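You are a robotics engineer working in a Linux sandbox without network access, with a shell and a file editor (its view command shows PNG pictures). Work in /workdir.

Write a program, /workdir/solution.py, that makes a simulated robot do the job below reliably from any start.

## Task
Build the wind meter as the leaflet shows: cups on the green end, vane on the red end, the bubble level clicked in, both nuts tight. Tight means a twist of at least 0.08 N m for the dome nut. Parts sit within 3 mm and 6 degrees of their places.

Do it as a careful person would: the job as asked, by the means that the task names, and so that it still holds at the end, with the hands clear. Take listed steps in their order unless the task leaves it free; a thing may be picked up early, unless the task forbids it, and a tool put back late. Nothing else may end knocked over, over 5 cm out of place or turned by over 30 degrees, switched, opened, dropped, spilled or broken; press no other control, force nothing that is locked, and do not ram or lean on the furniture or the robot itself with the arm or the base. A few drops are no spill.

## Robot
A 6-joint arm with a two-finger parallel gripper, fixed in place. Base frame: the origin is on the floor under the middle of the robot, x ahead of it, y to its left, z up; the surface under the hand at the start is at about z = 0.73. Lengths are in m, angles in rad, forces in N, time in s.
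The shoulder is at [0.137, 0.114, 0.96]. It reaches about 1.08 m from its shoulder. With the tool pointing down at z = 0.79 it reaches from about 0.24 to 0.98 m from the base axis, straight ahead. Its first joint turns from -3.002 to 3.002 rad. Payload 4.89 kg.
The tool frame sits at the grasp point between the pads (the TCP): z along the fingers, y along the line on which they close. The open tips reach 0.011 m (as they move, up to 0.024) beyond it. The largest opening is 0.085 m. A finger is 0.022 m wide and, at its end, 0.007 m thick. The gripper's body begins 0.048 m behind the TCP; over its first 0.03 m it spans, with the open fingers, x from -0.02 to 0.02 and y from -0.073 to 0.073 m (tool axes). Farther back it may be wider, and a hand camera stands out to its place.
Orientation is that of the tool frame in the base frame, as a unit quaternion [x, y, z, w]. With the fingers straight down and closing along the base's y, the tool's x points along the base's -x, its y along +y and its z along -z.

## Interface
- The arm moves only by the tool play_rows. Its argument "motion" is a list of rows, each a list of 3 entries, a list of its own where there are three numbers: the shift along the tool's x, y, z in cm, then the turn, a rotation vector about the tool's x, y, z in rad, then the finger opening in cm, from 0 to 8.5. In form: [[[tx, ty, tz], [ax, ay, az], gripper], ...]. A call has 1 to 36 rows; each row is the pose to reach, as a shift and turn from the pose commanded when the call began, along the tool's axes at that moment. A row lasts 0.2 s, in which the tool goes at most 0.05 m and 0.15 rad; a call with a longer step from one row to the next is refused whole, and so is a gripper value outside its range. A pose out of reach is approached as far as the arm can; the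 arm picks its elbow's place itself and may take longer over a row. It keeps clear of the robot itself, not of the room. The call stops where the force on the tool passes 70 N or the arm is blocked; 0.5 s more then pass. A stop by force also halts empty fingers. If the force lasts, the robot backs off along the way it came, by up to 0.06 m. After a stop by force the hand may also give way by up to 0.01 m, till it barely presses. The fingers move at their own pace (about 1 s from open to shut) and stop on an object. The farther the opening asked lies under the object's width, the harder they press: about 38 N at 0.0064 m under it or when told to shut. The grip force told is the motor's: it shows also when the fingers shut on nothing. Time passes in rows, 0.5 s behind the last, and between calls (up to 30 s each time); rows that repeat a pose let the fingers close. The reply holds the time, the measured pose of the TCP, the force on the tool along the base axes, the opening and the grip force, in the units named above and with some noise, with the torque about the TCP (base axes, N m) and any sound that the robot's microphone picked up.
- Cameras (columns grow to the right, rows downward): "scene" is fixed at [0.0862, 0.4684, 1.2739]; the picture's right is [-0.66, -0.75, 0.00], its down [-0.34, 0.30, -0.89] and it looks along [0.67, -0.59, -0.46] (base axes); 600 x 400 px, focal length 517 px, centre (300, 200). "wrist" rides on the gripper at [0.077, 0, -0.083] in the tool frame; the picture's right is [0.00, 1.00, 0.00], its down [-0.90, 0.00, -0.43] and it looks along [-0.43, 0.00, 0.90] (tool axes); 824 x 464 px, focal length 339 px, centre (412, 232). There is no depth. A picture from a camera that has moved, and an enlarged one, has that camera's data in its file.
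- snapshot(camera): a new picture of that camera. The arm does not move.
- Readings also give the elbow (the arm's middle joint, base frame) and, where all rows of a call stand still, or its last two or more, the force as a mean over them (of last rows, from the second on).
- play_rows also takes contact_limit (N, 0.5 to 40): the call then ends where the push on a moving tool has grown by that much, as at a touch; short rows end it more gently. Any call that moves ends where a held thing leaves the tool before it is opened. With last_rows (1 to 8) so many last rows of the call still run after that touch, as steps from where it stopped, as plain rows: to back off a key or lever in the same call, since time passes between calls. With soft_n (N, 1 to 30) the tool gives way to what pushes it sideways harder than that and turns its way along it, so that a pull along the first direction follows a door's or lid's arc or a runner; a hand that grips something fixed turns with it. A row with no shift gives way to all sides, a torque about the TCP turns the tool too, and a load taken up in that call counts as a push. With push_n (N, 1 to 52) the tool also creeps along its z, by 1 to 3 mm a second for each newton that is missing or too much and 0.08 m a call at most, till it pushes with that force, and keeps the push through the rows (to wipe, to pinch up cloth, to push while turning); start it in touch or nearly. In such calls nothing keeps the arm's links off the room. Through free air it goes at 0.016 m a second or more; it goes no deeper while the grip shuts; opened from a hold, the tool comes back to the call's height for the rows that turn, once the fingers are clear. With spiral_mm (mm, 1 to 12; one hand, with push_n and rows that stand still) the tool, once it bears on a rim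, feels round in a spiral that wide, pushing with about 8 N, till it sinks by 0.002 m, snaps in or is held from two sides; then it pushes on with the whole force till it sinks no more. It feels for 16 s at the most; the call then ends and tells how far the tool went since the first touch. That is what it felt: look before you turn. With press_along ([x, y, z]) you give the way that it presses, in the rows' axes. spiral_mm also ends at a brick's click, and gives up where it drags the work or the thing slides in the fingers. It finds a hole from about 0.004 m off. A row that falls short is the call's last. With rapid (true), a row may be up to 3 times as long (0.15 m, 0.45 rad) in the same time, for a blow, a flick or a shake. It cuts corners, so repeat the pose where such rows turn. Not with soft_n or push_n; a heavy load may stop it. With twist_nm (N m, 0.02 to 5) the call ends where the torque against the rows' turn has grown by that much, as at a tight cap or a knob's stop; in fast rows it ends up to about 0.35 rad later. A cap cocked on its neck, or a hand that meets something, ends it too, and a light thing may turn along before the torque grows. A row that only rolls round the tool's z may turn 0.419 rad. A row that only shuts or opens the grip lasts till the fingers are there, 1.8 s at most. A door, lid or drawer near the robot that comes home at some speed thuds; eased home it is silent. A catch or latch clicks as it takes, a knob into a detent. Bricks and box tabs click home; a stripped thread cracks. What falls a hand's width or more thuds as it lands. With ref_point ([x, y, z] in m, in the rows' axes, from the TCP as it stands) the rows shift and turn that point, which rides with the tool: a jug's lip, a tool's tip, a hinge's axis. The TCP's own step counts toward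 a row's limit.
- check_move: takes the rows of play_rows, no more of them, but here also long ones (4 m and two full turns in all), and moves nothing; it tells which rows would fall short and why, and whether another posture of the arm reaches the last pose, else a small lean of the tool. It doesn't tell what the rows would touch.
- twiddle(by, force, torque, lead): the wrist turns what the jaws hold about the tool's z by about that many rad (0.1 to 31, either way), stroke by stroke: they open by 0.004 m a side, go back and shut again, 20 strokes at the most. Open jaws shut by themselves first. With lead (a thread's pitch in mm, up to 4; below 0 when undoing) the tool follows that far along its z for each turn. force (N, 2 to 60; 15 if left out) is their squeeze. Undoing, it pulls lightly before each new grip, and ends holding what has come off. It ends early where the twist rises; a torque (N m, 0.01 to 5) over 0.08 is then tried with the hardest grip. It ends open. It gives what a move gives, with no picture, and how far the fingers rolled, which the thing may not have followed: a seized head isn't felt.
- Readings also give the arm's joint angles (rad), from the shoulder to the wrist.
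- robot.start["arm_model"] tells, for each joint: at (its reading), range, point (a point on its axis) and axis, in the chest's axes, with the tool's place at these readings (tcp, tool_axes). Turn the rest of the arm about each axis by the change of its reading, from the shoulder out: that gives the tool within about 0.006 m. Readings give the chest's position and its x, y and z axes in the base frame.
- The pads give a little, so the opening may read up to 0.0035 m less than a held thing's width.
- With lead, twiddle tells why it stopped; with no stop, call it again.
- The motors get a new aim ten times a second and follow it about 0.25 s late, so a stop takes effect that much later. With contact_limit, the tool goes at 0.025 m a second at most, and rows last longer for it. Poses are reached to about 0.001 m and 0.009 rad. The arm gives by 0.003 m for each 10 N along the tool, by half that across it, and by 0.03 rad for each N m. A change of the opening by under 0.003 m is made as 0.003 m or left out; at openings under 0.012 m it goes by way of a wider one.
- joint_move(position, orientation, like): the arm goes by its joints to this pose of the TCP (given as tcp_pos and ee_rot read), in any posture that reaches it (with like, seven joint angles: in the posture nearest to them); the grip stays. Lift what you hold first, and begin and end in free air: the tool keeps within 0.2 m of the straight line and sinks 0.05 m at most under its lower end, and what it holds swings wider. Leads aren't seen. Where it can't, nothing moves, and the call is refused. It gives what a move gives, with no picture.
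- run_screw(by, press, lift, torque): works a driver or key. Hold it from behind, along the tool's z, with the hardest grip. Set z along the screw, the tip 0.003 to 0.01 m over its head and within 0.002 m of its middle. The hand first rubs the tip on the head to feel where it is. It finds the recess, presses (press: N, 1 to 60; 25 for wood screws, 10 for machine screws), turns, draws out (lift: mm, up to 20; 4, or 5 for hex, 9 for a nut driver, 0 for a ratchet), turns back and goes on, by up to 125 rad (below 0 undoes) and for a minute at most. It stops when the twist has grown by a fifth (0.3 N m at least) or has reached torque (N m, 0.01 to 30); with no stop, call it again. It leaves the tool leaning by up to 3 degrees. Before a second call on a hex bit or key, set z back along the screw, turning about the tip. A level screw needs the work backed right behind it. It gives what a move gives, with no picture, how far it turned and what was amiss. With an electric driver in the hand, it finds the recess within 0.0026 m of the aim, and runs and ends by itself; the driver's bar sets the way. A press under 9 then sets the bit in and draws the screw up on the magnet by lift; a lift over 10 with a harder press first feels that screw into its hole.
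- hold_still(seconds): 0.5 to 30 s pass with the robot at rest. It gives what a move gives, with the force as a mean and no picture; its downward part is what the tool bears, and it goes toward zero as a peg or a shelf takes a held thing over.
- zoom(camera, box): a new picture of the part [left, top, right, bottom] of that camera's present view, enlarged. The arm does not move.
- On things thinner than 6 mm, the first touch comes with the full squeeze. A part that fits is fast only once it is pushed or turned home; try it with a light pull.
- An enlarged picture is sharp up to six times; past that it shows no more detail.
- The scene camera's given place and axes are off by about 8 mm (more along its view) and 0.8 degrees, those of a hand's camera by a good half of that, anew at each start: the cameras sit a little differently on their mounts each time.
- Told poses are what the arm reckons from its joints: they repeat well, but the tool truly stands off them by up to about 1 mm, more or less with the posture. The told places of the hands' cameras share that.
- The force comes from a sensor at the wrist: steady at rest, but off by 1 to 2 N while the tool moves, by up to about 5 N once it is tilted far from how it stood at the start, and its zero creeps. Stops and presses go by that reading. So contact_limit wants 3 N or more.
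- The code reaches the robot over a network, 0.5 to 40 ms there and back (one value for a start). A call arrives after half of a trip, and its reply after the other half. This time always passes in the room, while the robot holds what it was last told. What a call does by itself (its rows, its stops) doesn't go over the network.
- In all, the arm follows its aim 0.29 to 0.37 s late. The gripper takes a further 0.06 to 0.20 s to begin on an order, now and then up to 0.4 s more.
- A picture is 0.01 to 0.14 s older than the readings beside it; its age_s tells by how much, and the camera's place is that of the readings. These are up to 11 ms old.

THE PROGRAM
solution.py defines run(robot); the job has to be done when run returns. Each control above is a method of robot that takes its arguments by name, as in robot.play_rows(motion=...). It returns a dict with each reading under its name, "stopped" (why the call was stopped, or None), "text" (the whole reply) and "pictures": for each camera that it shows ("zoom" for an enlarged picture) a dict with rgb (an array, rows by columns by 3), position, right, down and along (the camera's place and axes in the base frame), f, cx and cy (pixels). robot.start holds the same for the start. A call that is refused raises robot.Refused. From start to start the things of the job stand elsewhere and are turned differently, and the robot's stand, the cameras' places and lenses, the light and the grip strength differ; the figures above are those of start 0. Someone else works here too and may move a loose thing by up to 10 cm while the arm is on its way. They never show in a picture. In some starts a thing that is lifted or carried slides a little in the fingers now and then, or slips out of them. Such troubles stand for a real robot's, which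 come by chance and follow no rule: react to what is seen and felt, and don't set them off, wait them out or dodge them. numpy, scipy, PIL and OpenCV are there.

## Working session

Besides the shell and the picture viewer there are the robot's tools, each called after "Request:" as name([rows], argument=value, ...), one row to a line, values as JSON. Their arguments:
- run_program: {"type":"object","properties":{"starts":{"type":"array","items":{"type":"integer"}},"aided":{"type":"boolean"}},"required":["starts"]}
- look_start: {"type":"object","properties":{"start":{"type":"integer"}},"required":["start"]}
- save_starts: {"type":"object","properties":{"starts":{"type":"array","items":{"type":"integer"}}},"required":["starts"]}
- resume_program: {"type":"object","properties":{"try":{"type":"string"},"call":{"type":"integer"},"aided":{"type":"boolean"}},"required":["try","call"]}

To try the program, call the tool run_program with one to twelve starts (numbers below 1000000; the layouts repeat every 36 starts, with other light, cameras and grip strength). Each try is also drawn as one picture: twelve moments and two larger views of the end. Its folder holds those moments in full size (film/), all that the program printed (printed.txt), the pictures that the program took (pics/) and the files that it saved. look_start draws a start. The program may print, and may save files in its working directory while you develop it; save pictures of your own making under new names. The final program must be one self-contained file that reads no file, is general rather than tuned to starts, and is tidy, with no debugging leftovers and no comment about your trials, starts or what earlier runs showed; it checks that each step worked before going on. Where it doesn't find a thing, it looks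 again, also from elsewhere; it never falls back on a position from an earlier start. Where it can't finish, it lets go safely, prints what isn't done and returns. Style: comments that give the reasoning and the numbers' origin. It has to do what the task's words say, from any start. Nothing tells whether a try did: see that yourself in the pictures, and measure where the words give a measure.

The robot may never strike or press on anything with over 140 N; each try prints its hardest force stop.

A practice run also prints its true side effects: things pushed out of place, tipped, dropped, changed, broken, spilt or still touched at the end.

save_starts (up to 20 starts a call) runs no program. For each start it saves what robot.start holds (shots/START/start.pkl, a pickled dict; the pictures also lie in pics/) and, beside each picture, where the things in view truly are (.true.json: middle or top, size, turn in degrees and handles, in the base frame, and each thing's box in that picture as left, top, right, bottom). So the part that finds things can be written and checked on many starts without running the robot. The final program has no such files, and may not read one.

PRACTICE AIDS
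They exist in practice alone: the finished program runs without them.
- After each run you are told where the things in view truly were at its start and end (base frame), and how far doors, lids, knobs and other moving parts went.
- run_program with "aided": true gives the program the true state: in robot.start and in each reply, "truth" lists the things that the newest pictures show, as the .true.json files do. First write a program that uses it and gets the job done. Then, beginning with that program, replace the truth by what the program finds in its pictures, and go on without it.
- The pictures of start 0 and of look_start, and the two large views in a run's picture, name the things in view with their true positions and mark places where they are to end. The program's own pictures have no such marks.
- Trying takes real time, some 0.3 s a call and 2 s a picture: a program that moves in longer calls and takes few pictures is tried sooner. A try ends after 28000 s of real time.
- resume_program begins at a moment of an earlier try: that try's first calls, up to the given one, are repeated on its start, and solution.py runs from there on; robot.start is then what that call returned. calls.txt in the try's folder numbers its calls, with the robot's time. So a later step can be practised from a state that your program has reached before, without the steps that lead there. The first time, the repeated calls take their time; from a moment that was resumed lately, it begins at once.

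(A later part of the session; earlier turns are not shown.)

```bash
cd /workdir/dev; cat p1_geo.py p2_*.py
```

```text
"""Build the wind meter in the leaflet's order: bubble level, sensors, housings, bearings, hubs,
cups, tail and pointer, nuts.

Every thing is modelled as a few solids. Colours in pictures from above propose where it is, and
its edges in enlarged pictures fix that to a few tenths of a millimetre, after the hand camera has
been calibrated on a bearing. The last millimetres of each move go by feel. Each step checks its
result; after a trouble the bench is looked over anew and the step is tried again.

Lengths are in m and angles in rad unless they are said to be in mm or degrees. A "place" or "hand"
is a pose in the base frame, the latter that of the tool.
"""
import copy
import itertools

import cv2
import numpy as np
from scipy.optimize import least_squares
from scipy.spatial import cKDTree
from scipy.spatial.transform import Rotation

MM = 0.001
DEG = np.pi / 180
X, Y, Z = np.eye(3)
SAME = np.eye(4)


class Trouble(Exception):
    """A step did not work out; the text says how."""


# ----------------------------------------------------------------------------------------
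# Poses (4 x 4 matrices)
# ----------------------------------------------------------------------------------------

def length(v):
    return np.linalg.norm(v, axis=-1)


def unit(v):
    return v / np.maximum(length(v), 1e-12)[..., None]


def wrap(angle, period=2 * np.pi):
    return (angle + period / 2) % period - period / 2


def pose(axes=np.eye(3), origin=(0, 0, 0)):
    result = np.eye(4)
    result[:3, :3], result[:3, 3] = axes, origin
    return result


def shift(vector):
    return pose(origin=vector)


def turn(vector):
    return pose(cv2.Rodrigues(np.asarray(vector, float))[0])


def raised(place, height):
    return shift(height * Z) @ place


def turn_vector(place):
    return Rotation.from_matrix(place[:3, :3]).as_rotvec()


def inverse(place):
    return pose(place[:3, :3].T, -place[:3, 3] @ place[:3, :3])


def apply(place, points):
    return np.asarray(points) @ place[:3, :3].T + place[:3, 3]


def heading(vector):
    return np.arctan2(vector[1], vector[0])


def level_way(angle):
    return np.array([np.cos(angle), np.sin(angle), 0])


def blend(first, last, share):
    """The pose that share of the way from first to last."""
    result = first @ turn(share * turn_vector(inverse(first) @ last))
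    result[:3, 3] = first[:3, 3] + share * (last[:3, 3] - first[:3, 3])
    return result


def pointing_down(yaw, lean=0.0):
    """Fingers down and leaning toward yaw, with the camera on the side they lean away from."""
    return turn(yaw * Z) @ turn(-lean * Y) @ pose(np.diag([-1.0, 1, -1]))


# ----------------------------------------------------------------------------------------
# Shapes
# ----------------------------------------------------------------------------------------

def along_lines(starts, ends, spacing):
    """Evenly spread points on straight lines, with each line's direction."""
    starts, ends = np.asarray(starts, float), np.asarray(ends, float)
    counts = np.ceil(length(ends - starts) / spacing).astype(int)
    line = np.repeat(np.arange(len(counts)), counts)
    share = np.concatenate([(np.arange(n) + 0.5) / max(n, 1) for n in counts])
    return starts[line] + share[:, None] * (ends - starts)[line], unit(ends - starts)[line]


def along_circle(radius, height, spacing):
    angle = np.linspace(0, 2 * np.pi, max(8, int(2 * np.pi * radius / spacing)), endpoint=False)
    cos, sin = np.cos(angle), np.sin(angle)
    return np.c_[radius * cos, radius * sin, height + 0 * cos], np.c_[-sin, cos, 0 * cos]


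def joined(pairs):
    return tuple(np.concatenate(column) for column in zip(*pairs))


class Solid:
    """An outline (mm, anticlockwise) spun about z or, given a thickness, drawn out along y."""

    GRID = 0.1 * MM

    def __init__(self, outline, thickness=None, place=SAME, rings=(), squares=()):
        self.outline = np.array(outline, float) * MM
        self.half = thickness and thickness * MM / 2
        self.place = place
        sides = unit(np.roll(self.outline, -1, 0) - self.outline)
        bends = np.arccos(np.clip((sides * np.roll(sides, 1, 0)).sum(1), -1, 1))
        self.corners = self.outline[bends > 25 * DEG]
        # A sharp corner shows all round, as do the given rings (radius, height), which are
        # printed on the solid. A blunt one shows only where it forms the silhouette.
        self.rings = [c for c in self.outline[bends > 55 * DEG] if c[0] > 0] + [np.array(r) * MM for r in rings]
        self.blunt = [(self.outline[k], sides[[k - 1, k]]) for k in np.flatnonzero((bends > 25 * DEG) & (bends <= 55 * DEG))]
        self.squares = squares      # the mouths of sockets
        # The inside is kept as a bitmap, pared by 0.2 mm so that no edge hides itself.
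        self.low = self.outline.min(0) - 5 * self.GRID
        cells = np.round((self.outline - self.low) / self.GRID).astype(np.int32)
        if not self.half:
            cells[self.outline[:, 0] == 0, 0] = 0
        bitmap = cv2.fillPoly(np.zeros(cells.max(0)[::-1] + 6, np.uint8), [cells], 1)
        self.bitmap = cv2.erode(bitmap, np.ones((5, 5))) > 0

    def holds(self, points):
        x, y, z = np.moveaxis(apply(inverse(self.place), points), -1, 0)
        across = x if self.half else np.hypot(x, y)
        rows, columns = self.bitmap.shape
        inside = self.bitmap[np.clip((z - self.low[1]) / self.GRID + 0.5, 0, rows - 1).astype(int),
                             np.clip((across - self.low[0]) / self.GRID + 0.5, 0, columns - 1).astype(int)]
        return inside & (np.abs(y) < self.half - 0.2 * MM) if self.half else inside

    def edges(self, eye, spacing):
        """Points and directions of all lines that may show in a picture taken from eye."""
        flat, way = along_lines(self.outline, np.roll(self.outline, -1, 0), spacing)
        if self.half:
            found = [(np.insert(flat, 1, y, 1), np.insert(way, 1, 0, 1)) for y in (-self.half, self.half)]
            found.append(along_lines(*(np.insert(self.corners, 1, y, 1) for y in (-self.half, self.half)), spacing))
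        else:
            found = [along_circle(*ring, spacing) for ring in self.rings]
            found += [along_lines(s, np.roll(s, -1, 0), spacing) for s in self.squares]
            eye = apply(inverse(self.place), eye)
            found += self.horizons(eye, flat, way)
            for (radius, height), sides in self.blunt:
                points, ways = along_circle(radius, height, spacing)
                facing = [(np.cross(ways, Z) * up - Z * out) * (eye - points) for out, up in sides]
                keep = facing[0].sum(1) * facing[1].sum(1) < 0
                found.append((points[keep], ways[keep]))
        points, ways = joined(found)
        return apply(self.place, points), ways @ self.place[:3, :3].T

    @staticmethod
    def horizons(eye, flat, way):
        """Where the line of sight grazes the spun surface, left and right."""
        (radius, height), (outward, upward) = flat.T, (way[:, 1], -way[:, 0])
        cos = radius - upward * (eye[2] - height) / np.where(outward > 0.01, outward, 1e-9)
        cos /= max(np.hypot(eye[0], eye[1]), 1e-9)
        keep = (np.abs(cos) < 1) & (outward > 0.01)
        found = []
        for side in (-1, 1):
            angle = heading(eye) + side * np.arccos(cos[keep])
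            spoke = np.c_[np.cos(angle), np.sin(angle), 0 * angle]
            points = spoke * radius[keep, None] + Z * height[keep, None]
            normals = spoke * outward[keep, None] + Z * upward[keep, None]
            found.append((points, unit(np.cross(normals, eye - points))))
        return found

    def skin(self, spacing):
        """Points all over the surface."""
        flat = np.r_[self.outline, along_lines(self.outline, np.roll(self.outline, -1, 0), spacing)[0]]
        if self.half:
            cells = np.argwhere(self.bitmap[::round(spacing / self.GRID), ::round(spacing / self.GRID)])
            face = self.low + cells[:, ::-1] * spacing
            layers = np.linspace(-self.half, self.half, int(2 * self.half / spacing) + 2)
            found = [np.insert(flat, 1, y, 1) for y in layers] + [np.insert(face, 1, y, 1) for y in layers[[0, -1]]]
        else:
            found = [along_circle(*ring, spacing)[0] for ring in flat]
        points = apply(self.place, np.concatenate(found))
        return points[np.unique(np.round(points * 2 / spacing), axis=0, return_index=True)[1]]


class Shape:
    """A rigid thing made of solids."""

    def __init__(self, name, *solids, spacing=3 * MM):
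        self.name, self.solids = name, solids
        self.skin = np.concatenate([solid.skin(spacing) for solid in solids])
        self.low, self.high = self.skin.min(0), self.skin.max(0)
        self.middle = (self.low + self.high) / 2
        self.size = length(self.high - self.low)

    def holds(self, points):
        return np.any([solid.holds(points) for solid in self.solids], 0)

    def edges(self, eye, spacing):
        """The edges that the shape does not hide from eye itself."""
        points, ways = joined([solid.edges(eye, spacing) for solid in self.solids])
        steps = np.r_[0, np.geomspace(0.3 * MM, 8 * MM, 14), np.arange(9 * MM, min(self.size, 0.1), 1.2 * MM)]
        hidden = self.holds(points[:, None] + steps[:, None] * unit(eye - points)[:, None]).any(1)
        return points[~hidden], ways[~hidden]


def assembled(name, members):
    """One shape made of several, each with its place."""
    solids = []
    for shape, place in members:
        for solid in map(copy.copy, shape.solids):
            solid.place = place @ solid.place
            solids.append(solid)
    return Shape(name, *solids)


def block(x_from, x_to, z_from, z_to, thickness, place=SAME):
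    return Solid([(x_from, z_from), (x_to, z_from), (x_to, z_to), (x_from, z_to)], thickness, place)


def drum(radius, z_from, z_to, place=SAME):
    return Solid([(0, z_from), (radius, z_from), (radius, z_to), (0, z_to)], place=place)


def arc(radius, z_middle, from_degrees, to_degrees):
    angles = np.linspace(from_degrees, to_degrees, 31) * DEG
    return list(zip(np.round(radius * np.cos(angles), 6), z_middle + radius * np.sin(angles)))


# ----------------------------------------------------------------------------------------
# The kit. Sizes are in mm, measured in enlarged pictures of the hand camera. A round part
# has its origin in the middle of its underside. A part with a peg has it where peg and stem
# cross, with x along the stem and the peg down.
# ----------------------------------------------------------------------------------------

BORE = 3.3                  # radius of every bore; the shafts have 3.0
SOCKET_RADIUS = 13.4 * MM   # from a hub's axis to the middle of a socket
HUB_FACE = 16 * MM          # the face with the sockets
BOSS_WIDTH = 15 * MM        # of the boss that stands on that face
STEM_HALF = 3 * MM          # stems are 6 mm square and rest on the hub's face
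PEG_WIDTH = 8 * MM          # along the stem
PEG_DEPTH = 11 * MM         # how far a peg goes into its socket
BOWL = np.array([56, 3, 0]) * MM   # middle of a cup's rim
BOWL_RADIUS = 20 * MM
NOSE_WIDTH = 14 * MM        # of the pointer
HALF_SPAN = 115 * MM        # from the middle of the cross arm to a shaft
BEAM_TOP = 50 * MM
THREAD_PITCH = 1 * MM       # M6


def sensor(name):
    return Shape(name, Solid([(BORE, 0), (13.5, 0), (13.5, 8.5), (BORE, 8.5)], rings=[(13.5, 6.9)]))


def housing(name, top):
    return Shape(name, Solid([(15, 0), (19, 0), (19, 13), (13.5, 21), (13.5, top - 0.8), (12.7, top),
                              (10.3, top), (9.8, top - 0.6), (9.8, top - 3), (BORE, top - 3),
                              (BORE, 12), (15, 12)], rings=[(10.1, top)]))


def hub(name, sockets):
    """Each socket is given by its direction in degrees and its width."""
    mouths = [apply(turn(angle * DEG * Z) @ shift([SOCKET_RADIUS, 0, HUB_FACE]),
                    np.array([(-1, -1, 0), (1, -1, 0), (1, 1, 0), (-1, 1, 0)]) * (8.6, width, 0) * MM / 2)
              for angle, width in sockets]
    return Shape(name, Solid([(BORE, 0), (21, 0), (21, 15.4), (20.4, 16), (7.5, 16), (7.5, 22), (BORE, 22)],
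                             rings=[(20.7, 15.7)], squares=mouths))


def peg(width):
    return Solid([(-2.8, -14.4), (2.8, -14.4), (4, -13.2), (4, 3), (-4, 3), (-4, -13.2)], width)


def shaft(top, place=SAME):
    """Its top 25 mm, on which only the tip's flat and the end of the thread show as rings."""
    solid = Solid([(0, top - 25), (3, top - 25), (3, top - 2), (2, top), (0, top)], place=place)
    solid.rings = np.array([(2, top), (3, top - 9.5)]) * MM
    return solid


LEVEL = Shape("bubble level", Solid([(0, 0), (9.9, 0), (9.9, 11.3), (9.2, 12), (0, 12)],
                                    rings=[(3.95, 12), (3.55, 12), (2.3, 12)]))
SPEED_SENSOR = sensor("speed sensor")
DIRECTION_SENSOR = sensor("direction sensor")
TALL_HOUSING = housing("tall housing", 50)
SHORT_HOUSING = housing("short housing", 28)
SEAL_RINGS = [(7.9, 6), (5.05, 6)]
BEARING = Shape("ball bearing", Solid([(BORE, 0), (9.4, 0), (9.4, 5.6), (8.9, 6), (BORE, 6)], rings=SEAL_RINGS))
CUP_HUB = hub("cup hub", [(0, 8.6), (120, 8.6), (240, 8.6)])
VANE_HUB = hub("vane hub", [(0, 6.6), (180, 11.6)])
NUT = Shape("dome nut", Solid([(3, 0), (12, 0), (12, 10.7)] + arc(13.2, 4.8, 29, 90) + [(0, 12), (3, 12)]))
CUP = Shape("wind cup", peg(8), block(4, 37, -2.8, 2.8, 5.6),
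            Solid(arc(20, 0, -90, 0) + arc(18.7, 0, 0, -90), place=shift(BOWL) @ turn(-90 * DEG * X)))
TAIL = Shape("vane tail", peg(11), block(4, 50, -3, 3, 6),
             Solid([(35, -3), (60, -11.3), (98, -11.3), (100, -10.3), (100.7, -8.5), (104.3, 46.5), (103.5, 49),
                    (101, 50.3), (83.5, 50.3), (81.5, 49.5), (35, 3)], 2))
POINTER = Shape("vane pointer", peg(6), block(4, 26, -3, 3, 6),
                Solid([(0, 26), (4.5, 26), (7, 29.3), (7, 42), (4.5, 51.5), (1.5, 57.7), (0, 57.7)],
                      place=turn(90 * DEG * Y)))

HUBS = (CUP_HUB, VANE_HUB)
PEGGED = (CUP, TAIL, POINTER)
BULK = {CUP: BOWL, TAIL: np.array([80, 0, 17]) * MM, POINTER: np.array([36, 0, 0]) * MM}    # bowl, fin and nose
PARTS = [LEVEL, SPEED_SENSOR, DIRECTION_SENSOR, TALL_HOUSING, SHORT_HOUSING, BEARING, BEARING,
         CUP_HUB, VANE_HUB, CUP, CUP, CUP, TAIL, POINTER, NUT, NUT]

# The cross arm has its origin under the middle of its foot and x toward the red end.
GREEN, RED = shift(-HALF_SPAN * X), shift(HALF_SPAN * X)
SEAT = Solid([(10.5, 50), (12.3, 50), (12.3, 53.8), (10.5, 53.8)])
CROSS_ARM = Shape("cross arm", drum(50, 0, 13), drum(13, 13, 36.5), block(-115, 115, 36.5, 50, 28), SEAT,
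                  drum(19.1, 33.5, 50.4, GREEN), drum(3, 50.4, 110.6, GREEN), shaft(135.6, GREEN),
                  drum(19.1, 33.5, 50.4, RED), drum(3, 50.4, 88.6, RED), shaft(113.6, RED))
SHAFT_TIP = Shape("shaft", shaft(0))

# What holds the parts at the start. A rack has its origin on the mat under a socket of its
# rail, with x the way the stems point.
BEARING_STAND = Shape("bearing stand", drum(14.5, 0, 3.5), drum(5.5, 3.5, 11))
CUP_RACK = Shape("cup rack", block(-21, 70, 0, 5, 156), block(-13, 13, 5, 23, 156))
VANE_RACK = Shape("vane rack", block(-21, 78, 0, 5, 110), block(-13, 13, 5, 23, 110))
# An A3 board that leans back by 28 degrees; taking it as steeper errs on the safe side.
LEAFLET = Shape("leaflet", block(0, 3, 0, 305, 425, turn(25 * DEG * Y)), spacing=8 * MM)
FIXTURES = [CROSS_ARM, CUP_RACK, VANE_RACK, LEAFLET]
MAT_TOP, TABLE_TOP = 0.738, 0.730   # the kit lies on a green mat, 8 mm thick and 0.36 by 0.82 m
MAT_HALF = np.array([0.18, 0.41])


# ----------------------------------------------------------------------------------------
# The hand, as boxes in the tool frame (mm), from the robot's data and its pictures
# ----------------------------------------------------------------------------------------

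PAD_HALF = 11 * MM


def tip_reach(opening):
    """How far the tips stand beyond the TCP. They swing on 57 mm links, from 24 mm to 11 mm."""
    return 11 * MM + 57 * MM * (np.sqrt(1 - (opening / 2 / (57 * MM) - 0.103) ** 2) - 0.767)


def hand_boxes(opening):
    """Lower and upper corners: pad, pad holder, knuckle and links of each finger, then the rest."""
    side, tip = opening / 2 / MM, tip_reach(opening) / MM
    finger = [((-11, side, tip - 38), (11, side + 7, tip)),
              ((-8, side + 7, tip - 38), (8, side + 14, tip - 3)),
              ((-14, side, tip - 58), (14, side + 32, tip - 36)),
              ((-20, min(side, 12 + side / 3), -48), (20, min(side + 48, 73), tip - 50))]
    mirrored = [((a[0], -b[1], a[2]), (b[0], -a[1], b[2])) for a, b in finger]
    rest = [((-20, -73, -95), (20, 73, -48)), ((-40, -42, -190), (40, 42, -92)),
            ((-56, -20, -128), (-30, 20, -78)), ((38, -16, -128), (100, 16, -80)),
            ((-65, -65, -305), (65, 65, -180))]
    return np.array(finger + mirrored + rest).transpose(1, 0, 2) * MM
```

```bash
cd /workdir/dev; cat p3_see.py p4_arm.py
```

```text
# ----------------------------------------------------------------------------------------
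# Pictures, and fitting shapes to their edges
# ----------------------------------------------------------------------------------------

FAINT = 5.0     # a step in shade of this size counts as half an edge; the grain stays under it


def told_camera(picture):
    axes = np.array([picture["right"], picture["down"], picture["along"]]).T
    return pose(Rotation.from_matrix(axes).as_matrix(), picture["position"])


class View:
    """A picture with the camera's pose and, for the hand camera, the hand's."""

    def __init__(self, picture, correction=SAME, hand=None, opening=0.0):
        self.rgb = np.asarray(picture["rgb"])
        self.told = told_camera(picture)
        self.camera = self.told @ correction
        self.hand, self.opening = hand, opening
        self.covers = []    # things that may hide a piece of what is looked at
        self.focal = picture["f"]
        self.centre = np.array([picture["cx"], picture["cy"]]) - 0.5
        self.size = np.array(self.rgb.shape[1::-1])
        # The square root spreads the dark shades, where the black parts have their edges.
        self.shades = cv2.GaussianBlur(16 * np.sqrt(self.rgb.astype(np.float32) + 6), (0, 0), 0.8)

    @property
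    def eye(self):
        return self.camera[:3, 3]

    def project(self, points):
        local = apply(inverse(self.camera), points)
        return self.centre + self.focal * local[..., :2] / np.maximum(local[..., 2:], 1e-3)

    def on_plane(self, pixels, height):
        slopes = (np.asarray(pixels, float) - self.centre) / self.focal
        rays = np.concatenate([slopes, np.ones_like(slopes[..., :1])], -1) @ self.camera[:3, :3].T
        return self.eye + rays * (height - self.eye[2]) / np.minimum(rays[..., 2:], -1e-6)

    def pixel_size(self, point):
        return length(point - self.eye) / self.focal

    def shows(self, points):
        """Which points lie in the frame and not behind the hand or a cover."""
        pixels = self.project(points)
        shown = ((pixels > 4) & (pixels < self.size - 5)).all(-1)
        if self.hand is not None:
            low, high = hand_boxes(self.opening)[:, :9]
            eye, ends = apply(inverse(self.hand), self.eye), apply(inverse(self.hand), points)
            ray = (ends - eye)[..., None, :] + 1e-9
            first, second = (low - 0.5 * MM - eye) / ray, (high + 0.5 * MM - eye) / ray
            enters, leaves = np.minimum(first, second).max(-1), np.maximum(first, second).min(-1)
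            shown &= ~((enters < leaves) & (enters < 1) & (leaves > 0)).any(-1)
        for thing in self.covers:
            line = points[..., None, :] + np.arange(4)[:, None] * 5 * MM * unit(self.eye - points)[..., None, :]
            shown &= ~thing.shape.holds(apply(inverse(thing.place), line)).any(-1)
        return shown

    def outline(self, shape, place, most=500):
        """The edges of a shape that this view shows, in the shape's frame."""
        spacing = max(5 * self.pixel_size(place[:3, 3]), shape.size / 120)
        points, ways = shape.edges(apply(inverse(place), self.eye), spacing)
        keep = np.flatnonzero(self.shows(apply(place, points)))
        # Lines that run toward the camera crowd together; one point for each spot is enough.
        spots = np.round(self.project(apply(place, points[keep])) * self.pixel_size(place[:3, 3]) / (0.6 * spacing))
        keep = keep[np.sort(np.unique(spots, axis=0, return_index=True)[1])]
        keep = keep[np.linspace(0, len(keep) - 1, min(most, len(keep))).astype(int)]
        return points[keep], ways[keep]

    def steps_across(self, points, ways, reach):
        """Look reach pixels to both sides of each point; gives where the shade steps, and how much."""
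        pixels = self.project(points)
        along = unit(self.project(points + 0.1 * MM * ways) - pixels)
        normal = np.c_[along[:, 1], -along[:, 0]]
        offsets = np.arange(-reach - 2, reach + 3.0)
        grid = (pixels[:, None, None] + offsets[:, None, None] * normal[:, None, None]
                + np.linspace(-3, 3, 5)[:, None] * along[:, None, None])
        shades = cv2.remap(self.shades, grid.reshape(len(points), -1, 2).astype(np.float32), None,
                           cv2.INTER_LINEAR, borderMode=cv2.BORDER_REPLICATE)
        shades = shades.reshape(len(points), len(offsets), 5, 3).mean(2)
        step = length(shades[:, 2:] - shades[:, :-2]) / np.sqrt(3)
        before, here, after = step[:, :-2], step[:, 1:-1], step[:, 2:]
        peak = (here >= before) & (here > after)
        vertex = 0.5 * (before - after) / np.minimum(before - 2 * here + after, -1e-6)
        return pixels, normal, offsets[2:-2] + peak * vertex, peak * here

    def edge_maps(self, shrink):
        """For eight directions, how much each spot of the shrunk picture looks like such an edge."""
        small = cv2.resize(self.shades, None, fx=1 / shrink, fy=1 / shrink, interpolation=cv2.INTER_AREA)
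        right, down = (cv2.Sobel(small, cv2.CV_32F, *d) / 4 for d in ((1, 0), (0, 1)))
        steps = np.array([length(down * np.cos(a) - right * np.sin(a)) / np.sqrt(3)
                          for a in np.arange(8) * np.pi / 8], np.float32)
        steps = np.maximum(steps - np.roll(steps, 4, 0), 0)
        return np.pad(steps / (steps + 3 * FAINT), ((0, 0), (1, 1), (1, 1)))


def rate_places(views, shape, places, grain, like=None):
    """How well the shape's edges lie on edges at each of many places, which are grain apart."""
    like = places[len(places) // 2] if like is None else like
    places = np.asarray(places)
    total = np.zeros(len(places))
    for view in views:
        points, ways = view.outline(shape, like, most=160)
        if len(points) < 8:
            continue
        shrink = max(1.0, grain / view.pixel_size(like[:3, 3]))
        maps = view.edge_maps(shrink)
        for first in range(0, len(places), 2000):
            some = places[first:first + 2000]
            pixels, ahead = (view.project(p @ some[:, :3, :3].transpose(0, 2, 1) + some[:, None, :3, 3])
                             for p in (points, points + 0.1 * MM * ways))
            way = np.arctan2(*np.moveaxis(ahead - pixels, -1, 0)[::-1])
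            cell = np.clip((pixels + 0.5) / shrink + 1, 0, np.array(maps.shape[:0:-1]) - 1).astype(int)
            found = maps[np.round(way * 8 / np.pi).astype(int) % 8, cell[..., 1], cell[..., 0]]
            total[first:first + 2000] += found.mean(1) / len(views)
    return total


def spread(place, *ranges):
    """All places made by moving along (or, with an angle, about) the given axes of a place.

    Each range is (move, axis, reach, step), move being shift or turn.
    """
    places = place[None]
    for move, axis, reach, step in ranges:
        count = round(reach / step)
        moves = np.array([move(axis * step * k) for k in range(-count, count + 1)])
        places = (places[:, None] @ moves[None]).reshape(-1, 4, 4)
    return places


def fit(views, shape, place, slack, reach=1.2 * MM, expected=None):
    """Pull a shape's edges onto the edges in the views; gives its place and the share that met one.

    slack is the spread of the place about the expected one: three shifts and three turns in
    the shape's frame. Each edge point is drawn to all steps of shade near it, the nearer and
    stronger the more, and "near" narrows from round to round.

    The share, called met below, is about 0.5 to 0.9 for a true fit, and lower for black on black.
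    Chance edges alone give up to about 0.3, so the limits put on it lie between the two.
    """
    expected = place if expected is None else expected
    stiffness = np.diag(1 / np.square(slack))
    met = 0.0
    for near in (reach, reach / 2.5, reach / 5):
        seen = []
        for view in views:
            points, ways = view.outline(shape, place)
            if len(points) >= 8:
                pixel = view.pixel_size(place[:3, 3])
                pixels = int(np.clip(near / pixel, 3, 30))
                seen.append((view, points, pixel, pixels)
                            + view.steps_across(apply(place, points), ways @ place[:3, :3].T, pixels))
        if not seen:
            return place, 0.0
        for narrowing in np.geomspace(2, 5, 5):
            away = inverse(expected) @ place
            matrix, pull, shares = stiffness.copy(), -stiffness @ np.r_[away[:3, 3], turn_vector(away)], []
            for view, points, pixel, pixels, start, normal, offset, step in seen:
                world = apply(place, points)
                now = view.project(world)
                miss = offset - ((now - start) * normal).sum(1)[:, None]
                strength = step ** 2 / (step ** 2 + FAINT ** 2)
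                draw = strength * np.sqrt(step / FAINT) * np.exp(-0.5 * (miss / max(0.7, pixels / narrowing)) ** 2)
                drawn = draw.sum(1)
                slope = np.stack([((view.project(world + 0.01 * MM * axis) - now) * normal).sum(1)
                                  for axis in place[:3, :3].T], 1) / (0.01 * MM)
                slope = np.c_[slope, np.cross(points, slope)]
                # Errors of neighbouring points are alike, so a view counts as 30 readings,
                # each good to half a pixel or, where that is finer, to the model's 0.1 mm.
                weight = drawn / (drawn + 0.2) * 30 / len(points) / max(0.5, 0.1 * MM / pixel) ** 2
                matrix += (slope.T * weight) @ slope
                pull += (slope.T * weight) @ ((draw * miss).sum(1) / (drawn + 1e-9))
                shares.append((strength * (np.abs(miss) < max(1.0, 0.25 * MM / pixel))).max(1))
            change = np.linalg.solve(matrix, pull)
            place = place @ shift(change[:3]) @ turn(change[3:])
            met = np.concatenate(shares).mean()
    return place, met


def search(views, shape, place, slack):
    """Like fit, from farther off: scatter places, keep the best and scatter anew round them."""
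    dice, pivot = np.random.default_rng(0), shift(shape.middle)
    mean, scatter, best = np.zeros(6), np.diag(np.square(slack)), place
    for grain in np.geomspace(max(slack[:3].max() / 2, 0.5 * MM), 0.5 * MM, 7):
        steps = dice.multivariate_normal(mean, scatter, 2000)
        moves = np.tile(SAME, (len(steps), 1, 1))
        moves[:, :3, :3], moves[:, :3, 3] = Rotation.from_rotvec(steps[:, 3:]).as_matrix(), steps[:, :3]
        places = place @ pivot @ moves @ inverse(pivot)
        # Where the views leave a choice, the place nearest to the expected one wins.
        rates = rate_places(views, shape, places, grain, best) - 0.002 * np.square(steps / slack).sum(1)
        order = np.argsort(-rates)[:100]
        mean, scatter, best = steps[order].mean(0), 1.3 * np.cov(steps[order].T), places[order[0]]
    return fit(views, shape, best, slack, expected=place)


def slack(shifts, turns):
    """A spread for fit, from mm and degrees."""
    return np.r_[np.broadcast_to(shifts, 3) * MM, np.broadcast_to(turns, 3) * DEG]


# ----------------------------------------------------------------------------------------
# The arm and the hand camera
# ----------------------------------------------------------------------------------------

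ROW_SHIFT, ROW_TURN, ROWS = 0.045, 0.13, 36     # a little under the limits of play_rows
STIFFNESS = 2.2 / MM    # with which the tool presses, in N for each m that its aim lies deeper


class Arm:
    """Moves by absolute poses, and works out beforehand which of them the arm reaches."""

    def __init__(self, robot):
        self.robot = robot
        model = robot.start["arm_model"]
        real = [k for k, axis in enumerate(model["axis"]) if np.any(axis)]
        self.real, self.limits = real, np.array(model["range"])[real]
        base, shoulder, elbow, wrist, bend, _ = np.array(model["point"])[real]
        sideways, outward = np.array(model["axis"])[real][[1, 4]]
        self.base = base + robot.start["chest position"]
        self.upper_arm, self.forearm = (length(v - (v @ sideways) * sideways) for v in (elbow - shoulder, wrist - elbow))
        self.side_step = (bend - base) @ sideways
        self.wrist_step = abs((model["tcp"] - bend) @ outward)
        self.hand_length = (model["tcp"] - bend) @ np.array(model["tool_axes"][2])
        self.offset = np.zeros(3)
        self.told = ""      # the replies since it was last cleared, with the sounds heard
        self.note(robot.start)
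        self.aim = self.place.copy()
        self.zero = self.force      # what the force read when the tool last stood in free air
        self.opening = min(self.width, 85 * MM)
        self.loaded = False     # whether a part is meant to be between the fingers

    def note(self, reply):
        self.place = pose(Rotation.from_quat(reply["ee_rot"]).as_matrix(), reply["tcp_pos"] + self.offset)
        self.joints = np.array(reply["joint angles"])[self.real]
        self.force = np.array(reply.get("mean force", reply["ft_force"]))
        self.width = reply["grip_width"]
        self.told += reply["text"]
        return reply["stopped"]

    def agree_with(self, hand):
        """The told places of tool and camera differ by up to 1 mm, with the posture.

        Things are measured by the camera, so each picture's word on the hand is taken.
        """
        change = shift(hand[:3, 3] - self.place[:3, 3])
        self.offset, self.place, self.aim = apply(change, self.offset), change @ self.place, change @ self.aim

    @property
    def flipped(self):
        return self.joints[4] < 0

    @property
    def holding(self):
        return self.width > self.opening + 2 * MM

    def solve(self, place, flipped=False):
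        """Joint angles for a pose, elbow up, or None if it is out of easy reach."""
        tool_x, _, tool_z, tcp = place[:3].T
        centre = tcp - self.hand_length * tool_z - self.base
        if length(centre[:2]) < 0.28:
            return None
        swing = heading(centre) - np.arcsin(self.side_step / length(centre[:2]))
        out, side = level_way(swing), level_way(swing + np.pi / 2)
        bend = np.arccos(np.clip(tool_z @ side, -1, 1)) * (-1 if flipped else 1)
        if abs(np.sin(bend)) < 0.35:    # near this stretch the wrist would spin round
            return None
        pitch = np.arctan2(-(tool_z @ out) / np.sin(bend), -tool_z[2] / np.sin(bend))
        link = np.cos(pitch) * out - np.sin(pitch) * Z
        roll = np.arctan2(tool_x @ np.cross(link, tool_z), -tool_x @ link)
        wrist = centre - self.wrist_step * link
        cos = (((wrist @ out) ** 2 + wrist[2] ** 2 - self.upper_arm ** 2 - self.forearm ** 2)
               / (2 * self.upper_arm * self.forearm))
        if not -1 < cos < np.cos(0.22):     # 5 mm short of the stretched arm
            return None
        elbow = np.arccos(cos)
        shoulder = np.arctan2(wrist @ out, wrist[2]) - np.arctan2(self.forearm * np.sin(elbow),
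                                                                 self.upper_arm + self.forearm * cos)
        middle = self.limits[3].mean()
        joints = np.array([wrap(swing), shoulder, elbow, middle + wrap(shoulder + elbow - pitch - middle), bend, roll])
        return joints if ((joints > self.limits[:, 0] + 0.15) & (joints < self.limits[:, 1] - 0.15)).all() else None

    def forward(self, joints):
        """The tool's pose at these joint angles, and points along the wrist and the forearm."""
        swing, shoulder, elbow, wrist_turn, bend, roll = joints
        out, side = level_way(swing), level_way(swing + np.pi / 2)
        upper, fore = (np.sin(angle) * out + np.cos(angle) * Z for angle in (shoulder, shoulder + elbow))
        end = self.base + self.upper_arm * upper + self.forearm * fore
        wrist = end + self.side_step * side
        pitch = shoulder + elbow - wrist_turn
        link = np.cos(pitch) * out - np.sin(pitch) * Z
        tool_z = np.cos(bend) * side + np.sin(bend) * np.cross(side, link)
        tool_x = -np.cos(roll) * link + np.sin(roll) * np.cross(link, tool_z)
        place = pose(np.array([tool_x, np.cross(tool_z, tool_x), tool_z]).T,
                     wrist + self.wrist_step * link + self.hand_length * tool_z)
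        return place, np.array([wrist, (wrist + end) / 2, end, end - 0.08 * fore, end - 0.16 * fore])

    def bearing(self, point):
        """The yaw in which the hand leans straight away from the shoulder."""
        away = (point - self.base)[:2]
        return heading(away) - np.arcsin(min(1, self.side_step / length(away)))

    def move(self, *places, opening=None, step=ROW_SHIFT, rest=0, **options):
        """Go through the places on straight lines. Gives the reason if the robot stopped."""
        if opening is not None:
            self.opening = float(np.clip(opening, 0, 85 * MM))
        path, last = [], self.aim
        for place in places or [self.aim]:
            between = inverse(last) @ place
            count = int(max(length(between[:3, 3]) / step, length(turn_vector(between)) / ROW_TURN) + 0.999)
            path += [blend(last, place, (k + 1) / max(count, 1)) for k in range(max(count, 1))]
            last = place
        path += [last] * rest
        while path:
            # A call ends before its turn nears half a circle, where rotation vectors jump.
            moves = [inverse(self.aim) @ place for place in path[:ROWS]]
            moves = list(itertools.takewhile(lambda m: length(turn_vector(m)) < 2.8, moves))
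            rows = [[(100 * m[:3, 3]).tolist(), turn_vector(m).tolist(), 100 * self.opening] for m in moves]
            reply = self.robot.play_rows(motion=rows, **options)
            stopped = self.note(reply)
            if not stopped and "out of reach" in reply["text"]:     # a row that falls short is the last
                self.aim = self.place.copy()
                break
            if stopped:
                self.aim = self.place.copy() if "measured one" in stopped else self.nearest([self.aim] + path[:len(rows)])
                if self.loaded and "left the tool" in stopped:
                    raise Trouble("the part slipped out of the fingers")
                return stopped
            self.aim, path = path[len(rows) - 1], path[len(rows):]
        return None

    def nearest(self, path):
        """The pose on a path that the tool has got to."""
        fine = [blend(a, b, share) for a, b in zip(path, path[1:]) for share in np.linspace(0, 1, 21)]
        miss = [inverse(place) @ self.place for place in fine]
        best = fine[np.argmin([length(m[:3, 3]) + 0.03 * length(turn_vector(m)) for m in miss])].copy()
        way = unit(path[-1][:3, 3] - path[0][:3, 3])
        best[:3, 3] += way * ((self.place[:3, 3] - best[:3, 3]) @ way)
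        return best

    def settle(self, place, close=0.75 * MM):
        """In free air: go to a pose, and take up any drift between this aim and the robot's own.

        The arm takes its aim in steps of 0.9 mm and 9 mrad, so a smaller miss tells nothing.
        """
        if not np.array_equal(place, self.aim):
            self.move(place, rest=2)
        for _ in range(2):
            miss = inverse(place) @ self.place
            if length(miss[:3, 3]) < close and length(turn_vector(miss)) < close / (80 * MM):
                break
            self.aim = blend(self.aim, self.place, 0.6 if length(miss[:3, 3]) < 2 * MM else 1)
            self.move(place, rest=2)
        self.zero = self.force

    def grip(self, opening):
        self.move(opening=opening, rest=2)
        return self.width

    def feel(self, way, limit=4.0, step=1 * MM):
        """Go along a way until the push has grown by limit; True at such a touch.

        A stop takes a third of a second, in which 1 mm rows add about 4 N.
        """
        return self.move(shift(way) @ self.aim, step=step, contact_limit=limit) is not None

    def swing(self, place, joints):
        """Change between the two postures of the wrist, which no straight move can."""
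        like = np.zeros(7)
        like[self.real] = joints
        stopped = self.note(self.robot.joint_move(position=place[:3, 3].tolist(), like=like.tolist(),
                                                  orientation=Rotation.from_matrix(place[:3, :3]).as_quat().tolist()))
        self.aim = self.place.copy()
        return stopped

    def twiddle(self, angle, torque):
        """Screw on what is between the fingers. Gives how far they rolled, and why they stopped."""
        reply = self.robot.twiddle(by=angle, force=15, torque=torque, lead=THREAD_PITCH / MM)
        stopped = self.note(reply)
        self.aim, self.opening = self.place.copy(), self.width
        return reply["fingers rolled"], stopped


class Eye:
    """The hand camera. Its true place on the hand is found once, by calibrate."""

    def __init__(self, arm):
        self.arm = arm
        picture = arm.robot.start["pictures"]["wrist"]
        self.mount = inverse(arm.place) @ told_camera(picture)
        self.focal, self.size = picture["f"], np.array(picture["rgb"].shape[1::-1])
        self.correction = SAME

    def zoom(self, box):
        picture = self.arm.robot.zoom(camera="wrist", box=[int(round(edge)) for edge in box])["pictures"]["zoom"]
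        hand = told_camera(picture) @ inverse(self.mount)
        self.arm.agree_with(hand)
        return View(picture, self.correction, hand, self.arm.width)

    def look(self, points, border=6 * MM):
        """An enlarged picture that takes in the points; six times is as sharp as it gets."""
        local = apply(inverse(self.arm.place @ self.mount @ self.correction), np.reshape(points, (-1, 3)))
        pixels = self.size / 2 + self.focal * local[:, :2] / np.maximum(local[:, 2:], 0.02)
        low, high = pixels.min(0), pixels.max(0)
        needed = high - low + 2 * border * self.focal / max(local[:, 2].min(), 0.02)
        half = self.size / 2 * np.clip((needed / self.size).max(), 1 / 6, 1)
        middle = np.clip((low + high) / 2, half, self.size - half)
        return self.zoom(np.r_[middle - half, middle + half])

    def centre_on_tool(self, hands):
        """Take out of the mount that part of the offsets, at these hands, which turns with the tool."""
        matrix = np.vstack([np.c_[hand[:3, :2], np.eye(3)] for hand, _ in hands])
        print("   mount", np.linalg.lstsq(matrix, np.concatenate([offset for _, offset in hands]), rcond=None)[0] / MM)    #DEV
        self.mount[:2, 3] += np.linalg.lstsq(matrix, np.concatenate([offset for _, offset in hands]), rcond=None)[0][:2]

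    def stand(self, point, distance, hand, off_axis, aside=0.0):
        """The hand, moved to where the camera sees a point off_axis from the tool's z, toward the fingers."""
        ray = unit(np.array([-np.tan(off_axis), np.tan(aside), 1]))
        return shift(point - apply(hand, self.mount[:3, 3] + distance * ray)) @ hand

    def takes_in(self, hand, points):
        """Whether the points lie between the picture's upper edge and the fingertips."""
        x, y, z = (apply(inverse(hand), points) - self.mount[:3, 3]).T
        return ((-x > np.tan(-6 * DEG) * z) & (-x < np.tan(30 * DEG) * z) & (np.abs(y) < 0.9 * z)).all()
```

```bash
cd /workdir/dev; cat p5_find.py
```

```text
# ----------------------------------------------------------------------------------------
# Finding things: colours propose places, edges confirm them
# ----------------------------------------------------------------------------------------

# Pictures are scaled until the mat reads MAT_COLOUR, which takes out light and colour cast.
# A colour is then the logarithm of red/green, blue/green and green, each with its spread.
MAT_COLOUR = np.array([100, 145, 115])
COLOURS = {
    "white": ((-0.07, -0.11, 5.35), (0.12, 0.12, 0.28)),
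    "cream": ((-0.05, -0.17, 5.3), (0.12, 0.09, 0.35)),
    "pale": ((-0.06, -0.13, 5.0), (0.14, 0.14, 0.7)),
    "neutral": ((-0.06, -0.1, 4.8), (0.16, 0.16, 2.0)),
    "grey": ((-0.10, -0.05, 5.03), (0.1, 0.1, 0.22)),
    "slate": ((-0.09, -0.04, 4.4), (0.12, 0.12, 0.4)),
    "black": ((-0.07, -0.05, 3.9), (0.25, 0.25, 0.55)),
    "green": ((-0.62, -0.47, 4.97), (0.45, 0.19, 0.5)),
    "red": ((0.65, -0.12, 4.5), (0.45, 0.2, 0.6)),
    "gold": ((0.12, -1.0, 4.6), (0.22, 0.4, 0.6)),
    "lime": ((-0.14, -0.75, 5.38), (0.15, 0.4, 0.3)),
}


def patch(x_from, x_to, y_half, y_middle=0):
    x, y = np.meshgrid(np.arange(x_from, x_to + 0.1), np.arange(-y_half, y_half + 0.1) + y_middle)
    return np.c_[x.ravel(), y.ravel()]


def ring(inner, outer, x=0, y=0):
    points = patch(-outer, outer, outer)
    return points[(length(points) >= inner) & (length(points) <= outer)] + (x, y)


def border(x_from, x_to, y_half):
    """A band 3 to 9 mm outside a rectangle."""
    points = patch(x_from - 9, x_to + 9, y_half + 9)
    return points[(points[:, 0] < x_from - 3) | (points[:, 0] > x_to + 3) | (np.abs(points[:, 1]) > y_half + 3)]


def disc_marks(colour, height, radius, inner=4):
    return [(1, colour, height, ring(inner, radius - 1)), (-0.6, colour, height, ring(radius + 3, radius + 8))]


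def rack_marks(depth, half):
    return [(0.5, "cream", 23, patch(-11, 11, half - 2)), (0.5, "cream", 5, patch(20, depth - 2, half - 2)),
            (-1, "cream", 5, border(-21, depth, half))]


def cup_marks(bowl, height):
    """A cup from above, with its bowl covering the given spots."""
    inside = np.r_[bowl, patch(-59, -18, 2)]
    around = patch(-70, 30, 32)
    gap = cKDTree(inside).query(around)[0]
    return [(0.5, "black", height, bowl), (0.5, "black", height, patch(-59, -22, 2)),
            (-0.8, "black", height, around[(gap > 5) & (gap < 10)])]


DISC = ring(0, 18)
# How each thing looks from above: (weight, colour, height over the mat, spots), in mm.
MARKS = {
    CROSS_ARM: [(0.5, "white", 50, patch(-92, 92, 11)), (-0.4, "white", 50, np.r_[patch(-92, 92, 3, 22), patch(-92, 92, 3, -22)]),
                (0.3, "slate", 13, ring(30, 47)), (0.1, "green", 50, ring(5, 17, -115)),
                (0.1, "red", 50, ring(5, 17, 115)), (0.1, "red", 50, patch(48, 75, 1))],
    CUP_RACK: rack_marks(70, 78),
    VANE_RACK: rack_marks(78, 55),
    LEAFLET: [(1, "white", -5, patch(1, 9, 205)), (-1, "white", -5, patch(-12, -4, 205)),
              (-0.3, "white", -5, np.r_[patch(0, 8, 8, 226), patch(0, 8, 8, -226)])],
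    LEVEL: disc_marks("lime", 12, 10),
    SPEED_SENSOR: disc_marks("green", 8, 13),
    DIRECTION_SENSOR: disc_marks("red", 8, 13),
    TALL_HOUSING: [(1, "white", 50, ring(5, 13)), (-0.4, "white", 50, ring(22, 26)), (-0.3, "white", 47, ring(0, 2))],
    SHORT_HOUSING: [(1, "white", 28, ring(5, 13)), (-0.4, "white", 28, ring(22, 26)), (-0.3, "white", 25, ring(0, 2))],
    BEARING: [(0.5, "neutral", 17, ring(0, 9)), (0.5, "pale", 4, ring(8, 13)), (-0.8, "neutral", 4, ring(19, 24))],
    CUP_HUB: disc_marks("black", 16, 21),
    VANE_HUB: disc_marks("grey", 16, 21),
    NUT: disc_marks("gold", 9, 12, inner=0),
    CUP: cup_marks(DISC, 13),
    POINTER: [(0.5, "red", 28, patch(-3, 24, 2)), (0.5, "gold", 28, patch(28, 50, 4))],
    TAIL: [(0.5, "red", 28, patch(-3, 36, 2)), (0.5, "red", 34, patch(40, 96, 1)),
           (-0.5, "red", 28, np.r_[patch(-3, 30, 2, 11), patch(-3, 30, 2, -11), patch(-16, -10, 6)])],
}
CUP_MARKS = [MARKS[CUP], cup_marks(DISC[DISC[:, 1] < 2], 22), cup_marks(DISC[DISC[:, 1] > -2], 16)]


def greenish(rgb):
    red, green, blue = np.moveaxis(cv2.GaussianBlur(rgb, (0, 0), 1) + 4.0, -1, 0)
    return (green > 1.08 * red) & (green > 1.04 * blue) & (green > 45)


def find_mat(views):
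    """The mat's place, with x pointing away from the robot, or None."""
    points = []
    for view in views:
        mask = cv2.morphologyEx(greenish(view.rgb).astype(np.uint8), cv2.MORPH_OPEN, np.ones((5, 5)))
        _, labels, sizes, _ = cv2.connectedComponentsWithStats(mask)
        if len(sizes) > 1 and sizes[1:, 4].max() > 3000:
            largest = labels == 1 + sizes[1:, 4].argmax()
            points.append(view.on_plane(np.argwhere(largest)[::7, ::-1], MAT_TOP)[:, :2])
    if not points:
        return None
    middle, sides, angle = cv2.minAreaRect(np.concatenate(points).astype(np.float32))
    forward = level_way(angle * DEG + (np.pi / 2 if sides[0] > sides[1] else 0))
    return shift([*middle, MAT_TOP]) @ turn(heading(forward * np.sign(forward[:2] @ middle)) * Z)


class Plan:
    """Views laid onto level planes round a place, as maps of where each colour lies."""

    CELL = 2 * MM

    def __init__(self, views, place, half, mat_colour, covering=()):
        self.views, self.place, self.maps = views, place, {}
        x, y = np.meshgrid(*(np.arange(-h, h, self.CELL) for h in half))
        self.cells = np.stack([x, y, 0 * x], -1)
        self.features, self.free = [], []
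        for view in views:
            logs = np.log(view.rgb * (MAT_COLOUR / mat_colour) + 10).astype(np.float32)
            self.features.append(np.stack([logs[..., 0] - logs[..., 1], logs[..., 2] - logs[..., 1],
                                           np.maximum(logs[..., 1], COLOURS["black"][0][2])], -1))
            pixels = np.stack(np.meshgrid(*(np.linspace(5, n - 6, n // 8) for n in view.size)), -1)
            free = cv2.erode(view.shows(view.on_plane(pixels, MAT_TOP)).astype(np.float32), np.ones((3, 3)))
            covered = np.zeros(view.size[::-1], np.uint8)
            for thing in covering:
                for pixel in np.clip(view.project(thing.points), -99, 9999).astype(int):
                    cv2.circle(covered, pixel, 3, 1, -1)
            self.free.append(cv2.resize(free, view.size) * (1 - covered))

    def map(self, colour, height):
        if (colour, height) not in self.maps:
            points = apply(self.place, self.cells + height * MM * Z)
            middle, width = np.array(COLOURS[colour], np.float32)
            total, weights = np.zeros(points.shape[:2]), 1e-3
            for view, features, free in zip(self.views, self.features, self.free):
                pixels = view.project(points).astype(np.float32)
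                likeness = 1 / (1 + length((features - middle) / width) ** 4)
                # Views from straight above count most: they hide least and smear least.
                weight = cv2.remap(free, pixels, None, cv2.INTER_LINEAR) * unit(view.eye - points)[..., 2] ** 6
                total += weight * cv2.remap(cv2.blur(likeness, (3, 3)), pixels, None, cv2.INTER_LINEAR)
                weights += weight
            self.maps[colour, height] = (total / weights).astype(np.float32)
        return self.maps[colour, height]

    def search(self, marks, count, yaws=(0.0,), apart=20 * MM, before=None):
        """The places where the marks fit best, each with a score of up to about 1.

        Colours that an earlier plan shows as well count for little. Nor does the floor count
        then, which is dark and begins 6 to 22 mm short of the mat.
        """
        heat = np.zeros((len(yaws),) + self.cells.shape[:2], np.float32)
        for layer, yaw in zip(heat, yaws):
            for weight, colour, height, spots in marks:
                cells = np.round(spots @ turn(yaw * Z)[:2, :2].T * MM / self.CELL).astype(int)
                half = np.abs(cells).max(0)
                kernel = np.zeros(2 * half[::-1] + 1, np.float32)
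                np.add.at(kernel, tuple((cells + half).T[::-1]), weight / len(cells))
                likeness = self.map(colour, height)
                if before:
                    likeness = (likeness - 0.75 * before.map(colour, height)) * (self.cells[..., 0] > -MAT_HALF[0] - 4 * MM)
                layer += cv2.filter2D(likeness, -1, kernel, borderType=cv2.BORDER_CONSTANT)
        best, found = heat.max(0), []
        for _ in range(count):
            cell = np.unravel_index(best.argmax(), best.shape)
            yaw = yaws[heat[:, cell[0], cell[1]].argmax()]
            found.append((best[cell], self.place @ shift(self.cells[cell]) @ turn(yaw * Z)))
            best[length(self.cells - self.cells[cell]) < apart] = -1
        return found


def locate(views, shape, place, reach, turns=0.0, rise=0.1):
    """Find an upright thing within reach and turns of a place, and within rise mm of its height."""
    grain = max(min(reach / 5, (shape.high - shape.low)[:2].max() / 16), 0.5 * MM)
    places = spread(place, (shift, X, reach, grain), (shift, Y, reach, grain),
                    (turn, Z, turns, min(2 * grain / shape.size, 6 * DEG)))
    place = places[rate_places(views, shape, places, grain).argmax()]
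    return fit(views, shape, place, slack([3, 3, rise], [0.01, 0.01, 3 if turns else 0.01]), max(1.2 * MM, grain))


def locate_tip(view, shape, place):
    """Find a shaft's tip within 9 mm. The bores and rings round it look much alike, so several places get a try."""
    fits = []
    for reach, grain in np.array([(9, 0.5), (5, 0.25)]) * MM:
        places = spread(place, (shift, X, reach, grain), (shift, Y, reach, grain))
        rates = rate_places([view], shape, places, grain)
        for _ in range(5):
            likeliest = places[rates.argmax()]
            fits.append(fit([view], shape, likeliest, slack([1, 1, 0.1], 0.01), 1.5 * grain))
            rates[length((places - likeliest)[:, :3, 3]) < 2.5 * grain] = -1
        place = best_of(fits)[0]
    return place


SURE = 0.45     # false finds hardly ever score more


class Thing:
    def __init__(self, shape, place, score=1.0):
        self.shape, self.place = shape, place
        self.score = score      # how sure it is that the thing is there

    @property
    def points(self):
        return apply(self.place, self.shape.skin)

    @property
    def middle(self):
        return apply(self.place, self.shape.middle)

    def overlaps(self, other):
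        """Whether a good part of it lies over or under another thing that is not its rack."""
        if self.shape in PEGGED and other.shape in (CUP_RACK, VANE_RACK):
            return False
        points = other.points
        gaps = cKDTree(points[points[:, 2] < MAT_TOP + 0.1, :2]).query(self.points[:, :2])[0]
        return np.mean(gaps < 3 * MM) > 0.6


def settled(shape, place):
    """A turned part, moved to rest on z = 0 with the middle of its bulk over the origin."""
    return shift([*-apply(place, BULK.get(shape, shape.middle))[:2], -apply(place, shape.skin)[:, 2].min()]) @ place


def lying(shape, roll, propped=0.0):
    """A part with a peg as it lies on both its ends. The peg's end may be propped on something higher."""
    place = turn(roll * X)
    for _ in range(3):
        heights = apply(place, shape.skin)[:, 2]
        peg_end, far_end = heights[shape.skin[:, 0] < 5 * MM].min(), heights[shape.skin[:, 0] > 30 * MM].min()
        place = turn((far_end + propped - peg_end) / BULK[shape][0] * Y) @ place
    return settled(shape, place)


def attitudes_of(shape, props=(0, -12, 11, 22)):
    """The ways in which a part may come to rest. Racks and the foot prop it by up to 22 mm."""
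    if shape in PEGGED:
        return [lying(shape, roll * DEG, propped * MM) for propped in props for roll in range(10, 360, 20)]
    return [settled(shape, turn(tilt * DEG * Y)) for tilt in (0, 90, 180, 30, 150)]


ALL_ROUND = np.arange(0, 360, 5) * DEG
STEM_HEIGHT = 26.5 * MM     # of a part that stands in its rack
ORIGIN_HEIGHT = {BEARING: 11 * MM, TAIL: STEM_HEIGHT, POINTER: STEM_HEIGHT, LEAFLET: TABLE_TOP - MAT_TOP}
CUP_ATTITUDES = attitudes_of(CUP, [0]) + [shift(STEM_HEIGHT * Z - BOWL)]


def best_of(rated):
    return max(rated, key=lambda entry: entry[1])


def likely_places(view, shape, attitudes, spot, reach, turns):
    """For each attitude the likeliest place within reach and turns of a level spot, the best first."""
    grain, sectors = min(reach / 4, shape.size / 14), int(turns / (25 * DEG)) + 1
    near = spread(SAME, (shift, X, reach, grain), (shift, Y, reach, grain), (turn, Z, turns / sectors, 1.7 * grain / shape.size))

    def best_at(yaw, attitude):
        places = spot @ turn(yaw * Z) @ near @ attitude
        rates = rate_places([view], shape, places, grain)
        return places[rates.argmax()], rates.max()

    yaws = np.linspace(-turns, turns, 2 * sectors + 1)[1::2]
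    rated = [best_of(best_at(yaw, attitude) for yaw in yaws) for attitude in attitudes]
    return [place for place, _ in sorted(rated, key=lambda entry: -entry[1])]


def locate_anyhow(views, shape, spots, turns):
    """Find a part that may lie in any way near one of the spots. The first view looks down on it."""
    turning = [12, 8, 4] if shape in PEGGED else [8, 8, 6 if shape in HUBS else 0.01]
    fits = [search(views, shape, place, slack(5, turning))
            for spot in spots for place in likely_places(views[0], shape, attitudes_of(shape), spot, 14 * MM, turns)[:6]]
    # A round part's plain underside fits on its top too, so there the length of edge met beyond chance decides.
    place, met = best_of(fits) if shape in PEGGED else max(
        fits, key=lambda entry: (entry[1] - 0.35) * sum(len(view.outline(shape, entry[0], 9999)[0]) for view in views))
    locate_anyhow.fits = fits    #DEV
    if shape is BEARING and place[2, 2] < 0:    # both its faces are alike
        place = place @ shift(6 * MM * Z) @ turn(np.pi * X)
    if shape not in PEGGED and place[2, 2] > np.cos(5 * DEG):
        place = shift(place[:3, 3]) @ turn(heading(place[:3, 0]) * Z)
    return place, met


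def proposals(plan, shape, count, known):
    """Things of one shape that the plan may show where nothing known stands, each with a score."""
    is_round = shape.size < 0.08 and shape is not POINTER
    if shape is CUP:
        found = sorted((f for marks in CUP_MARKS for f in plan.search(marks, count + 3, ALL_ROUND)), key=lambda f: -f[0])
        found = [f for k, f in enumerate(found) if all(length(f[1][:3, 3] - g[1][:3, 3]) > 15 * MM for g in found[:k])]
    elif shape is LEAFLET:
        found = plan.search(MARKS[shape], 1, np.arange(-8, 8.1) * DEG)
    else:
        found = plan.search(MARKS[shape], count + (10 if is_round else 2), (0.0,) if is_round else ALL_ROUND)
    turns = {CUP_HUB: 60 * DEG, VANE_HUB: np.pi}.get(shape, 0.0 if is_round else 4 * DEG)
    result = []
    for score, place in found:
        thing = Thing(shape, place @ (CUP_ATTITUDES[4] if shape is CUP else shift(ORIGIN_HEIGHT.get(shape, 0) * Z)))
        if score < max(0.15, 0.4 * found[0][0]) or any(thing.overlaps(other) for other in known):
            continue
        # The two views that look most nearly down on it each have their own say.
        views = sorted((v for v in plan.views if v.shows(thing.middle)), key=lambda v: unit(thing.middle - v.eye)[2])[:2]
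        if shape is LEAFLET:
            fits = [(thing.place, 1.0)]
        elif shape is CUP:
            fits = [best_of(fit([view], CUP, likely, slack(3, [12, 6, 6]), 3 * MM)
                            for likely in likely_places(view, CUP, CUP_ATTITUDES, place, 6 * MM, 8 * DEG)[:3])
                    for view in views[:1]]
        else:
            fits = [locate([view], shape, thing.place, 6 * MM, turns) for view in views]
        if fits:
            result.append(Thing(shape, fits[0][0], min(1, score + 0.2) * np.mean([met for _, met in fits])))
    return result


def take_stock(plan, shapes, known, refuted=()):
    """Find the listed things, as far as the plan shows them. The surest claims to a place win."""
    claims = [claim for shape in dict.fromkeys(shapes) for claim in proposals(plan, shape, shapes.count(shape), known)
              if not any(other.shape is shape and length(other.middle - claim.middle) < 8 * MM for other in refuted)]
    wanted, found = list(shapes), []
    for thing in sorted(claims, key=lambda claim: -claim.score):
        if thing.score > 0.28 and thing.shape in wanted and not any(thing.overlaps(o) or o.overlaps(thing) for o in found):
            wanted.remove(thing.shape)
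            found.append(thing)
    take_stock.claims = claims    #DEV
    return found


def calibrate(sightings, noise):
    """The camera's correction that makes the lines of sight to fixed points meet.

    sightings holds, for each point, pairs of a view and where that view alone sees the point.
    """
    def misses(values):
        correction = shift(values[:3]) @ turn(values[3:6])
        result = [values[:3] / (5 * MM, 5 * MM, 12 * MM), values[3:6] / 0.01]     # as far as a mount may be off
        for point, seen in zip(values[6:].reshape(-1, 3), sightings):
            result.append([(point[2] - seen[0][1][2]) / MM])
            result += [np.cross(unit(apply(inverse(view.camera), found)),
                                apply(inverse(view.told @ correction), point)) / noise for view, found in seen]
        return np.concatenate(result)

    guess = np.concatenate([np.zeros(6)] + [seen[0][1] for seen in sightings])
    values = least_squares(misses, guess, x_scale=MM).x
    values = least_squares(misses, values, x_scale=MM, loss="soft_l1", f_scale=2).x
    return shift(values[:3]) @ turn(values[3:6]), noise * np.sqrt(np.mean(misses(values)[6:] ** 2))
```

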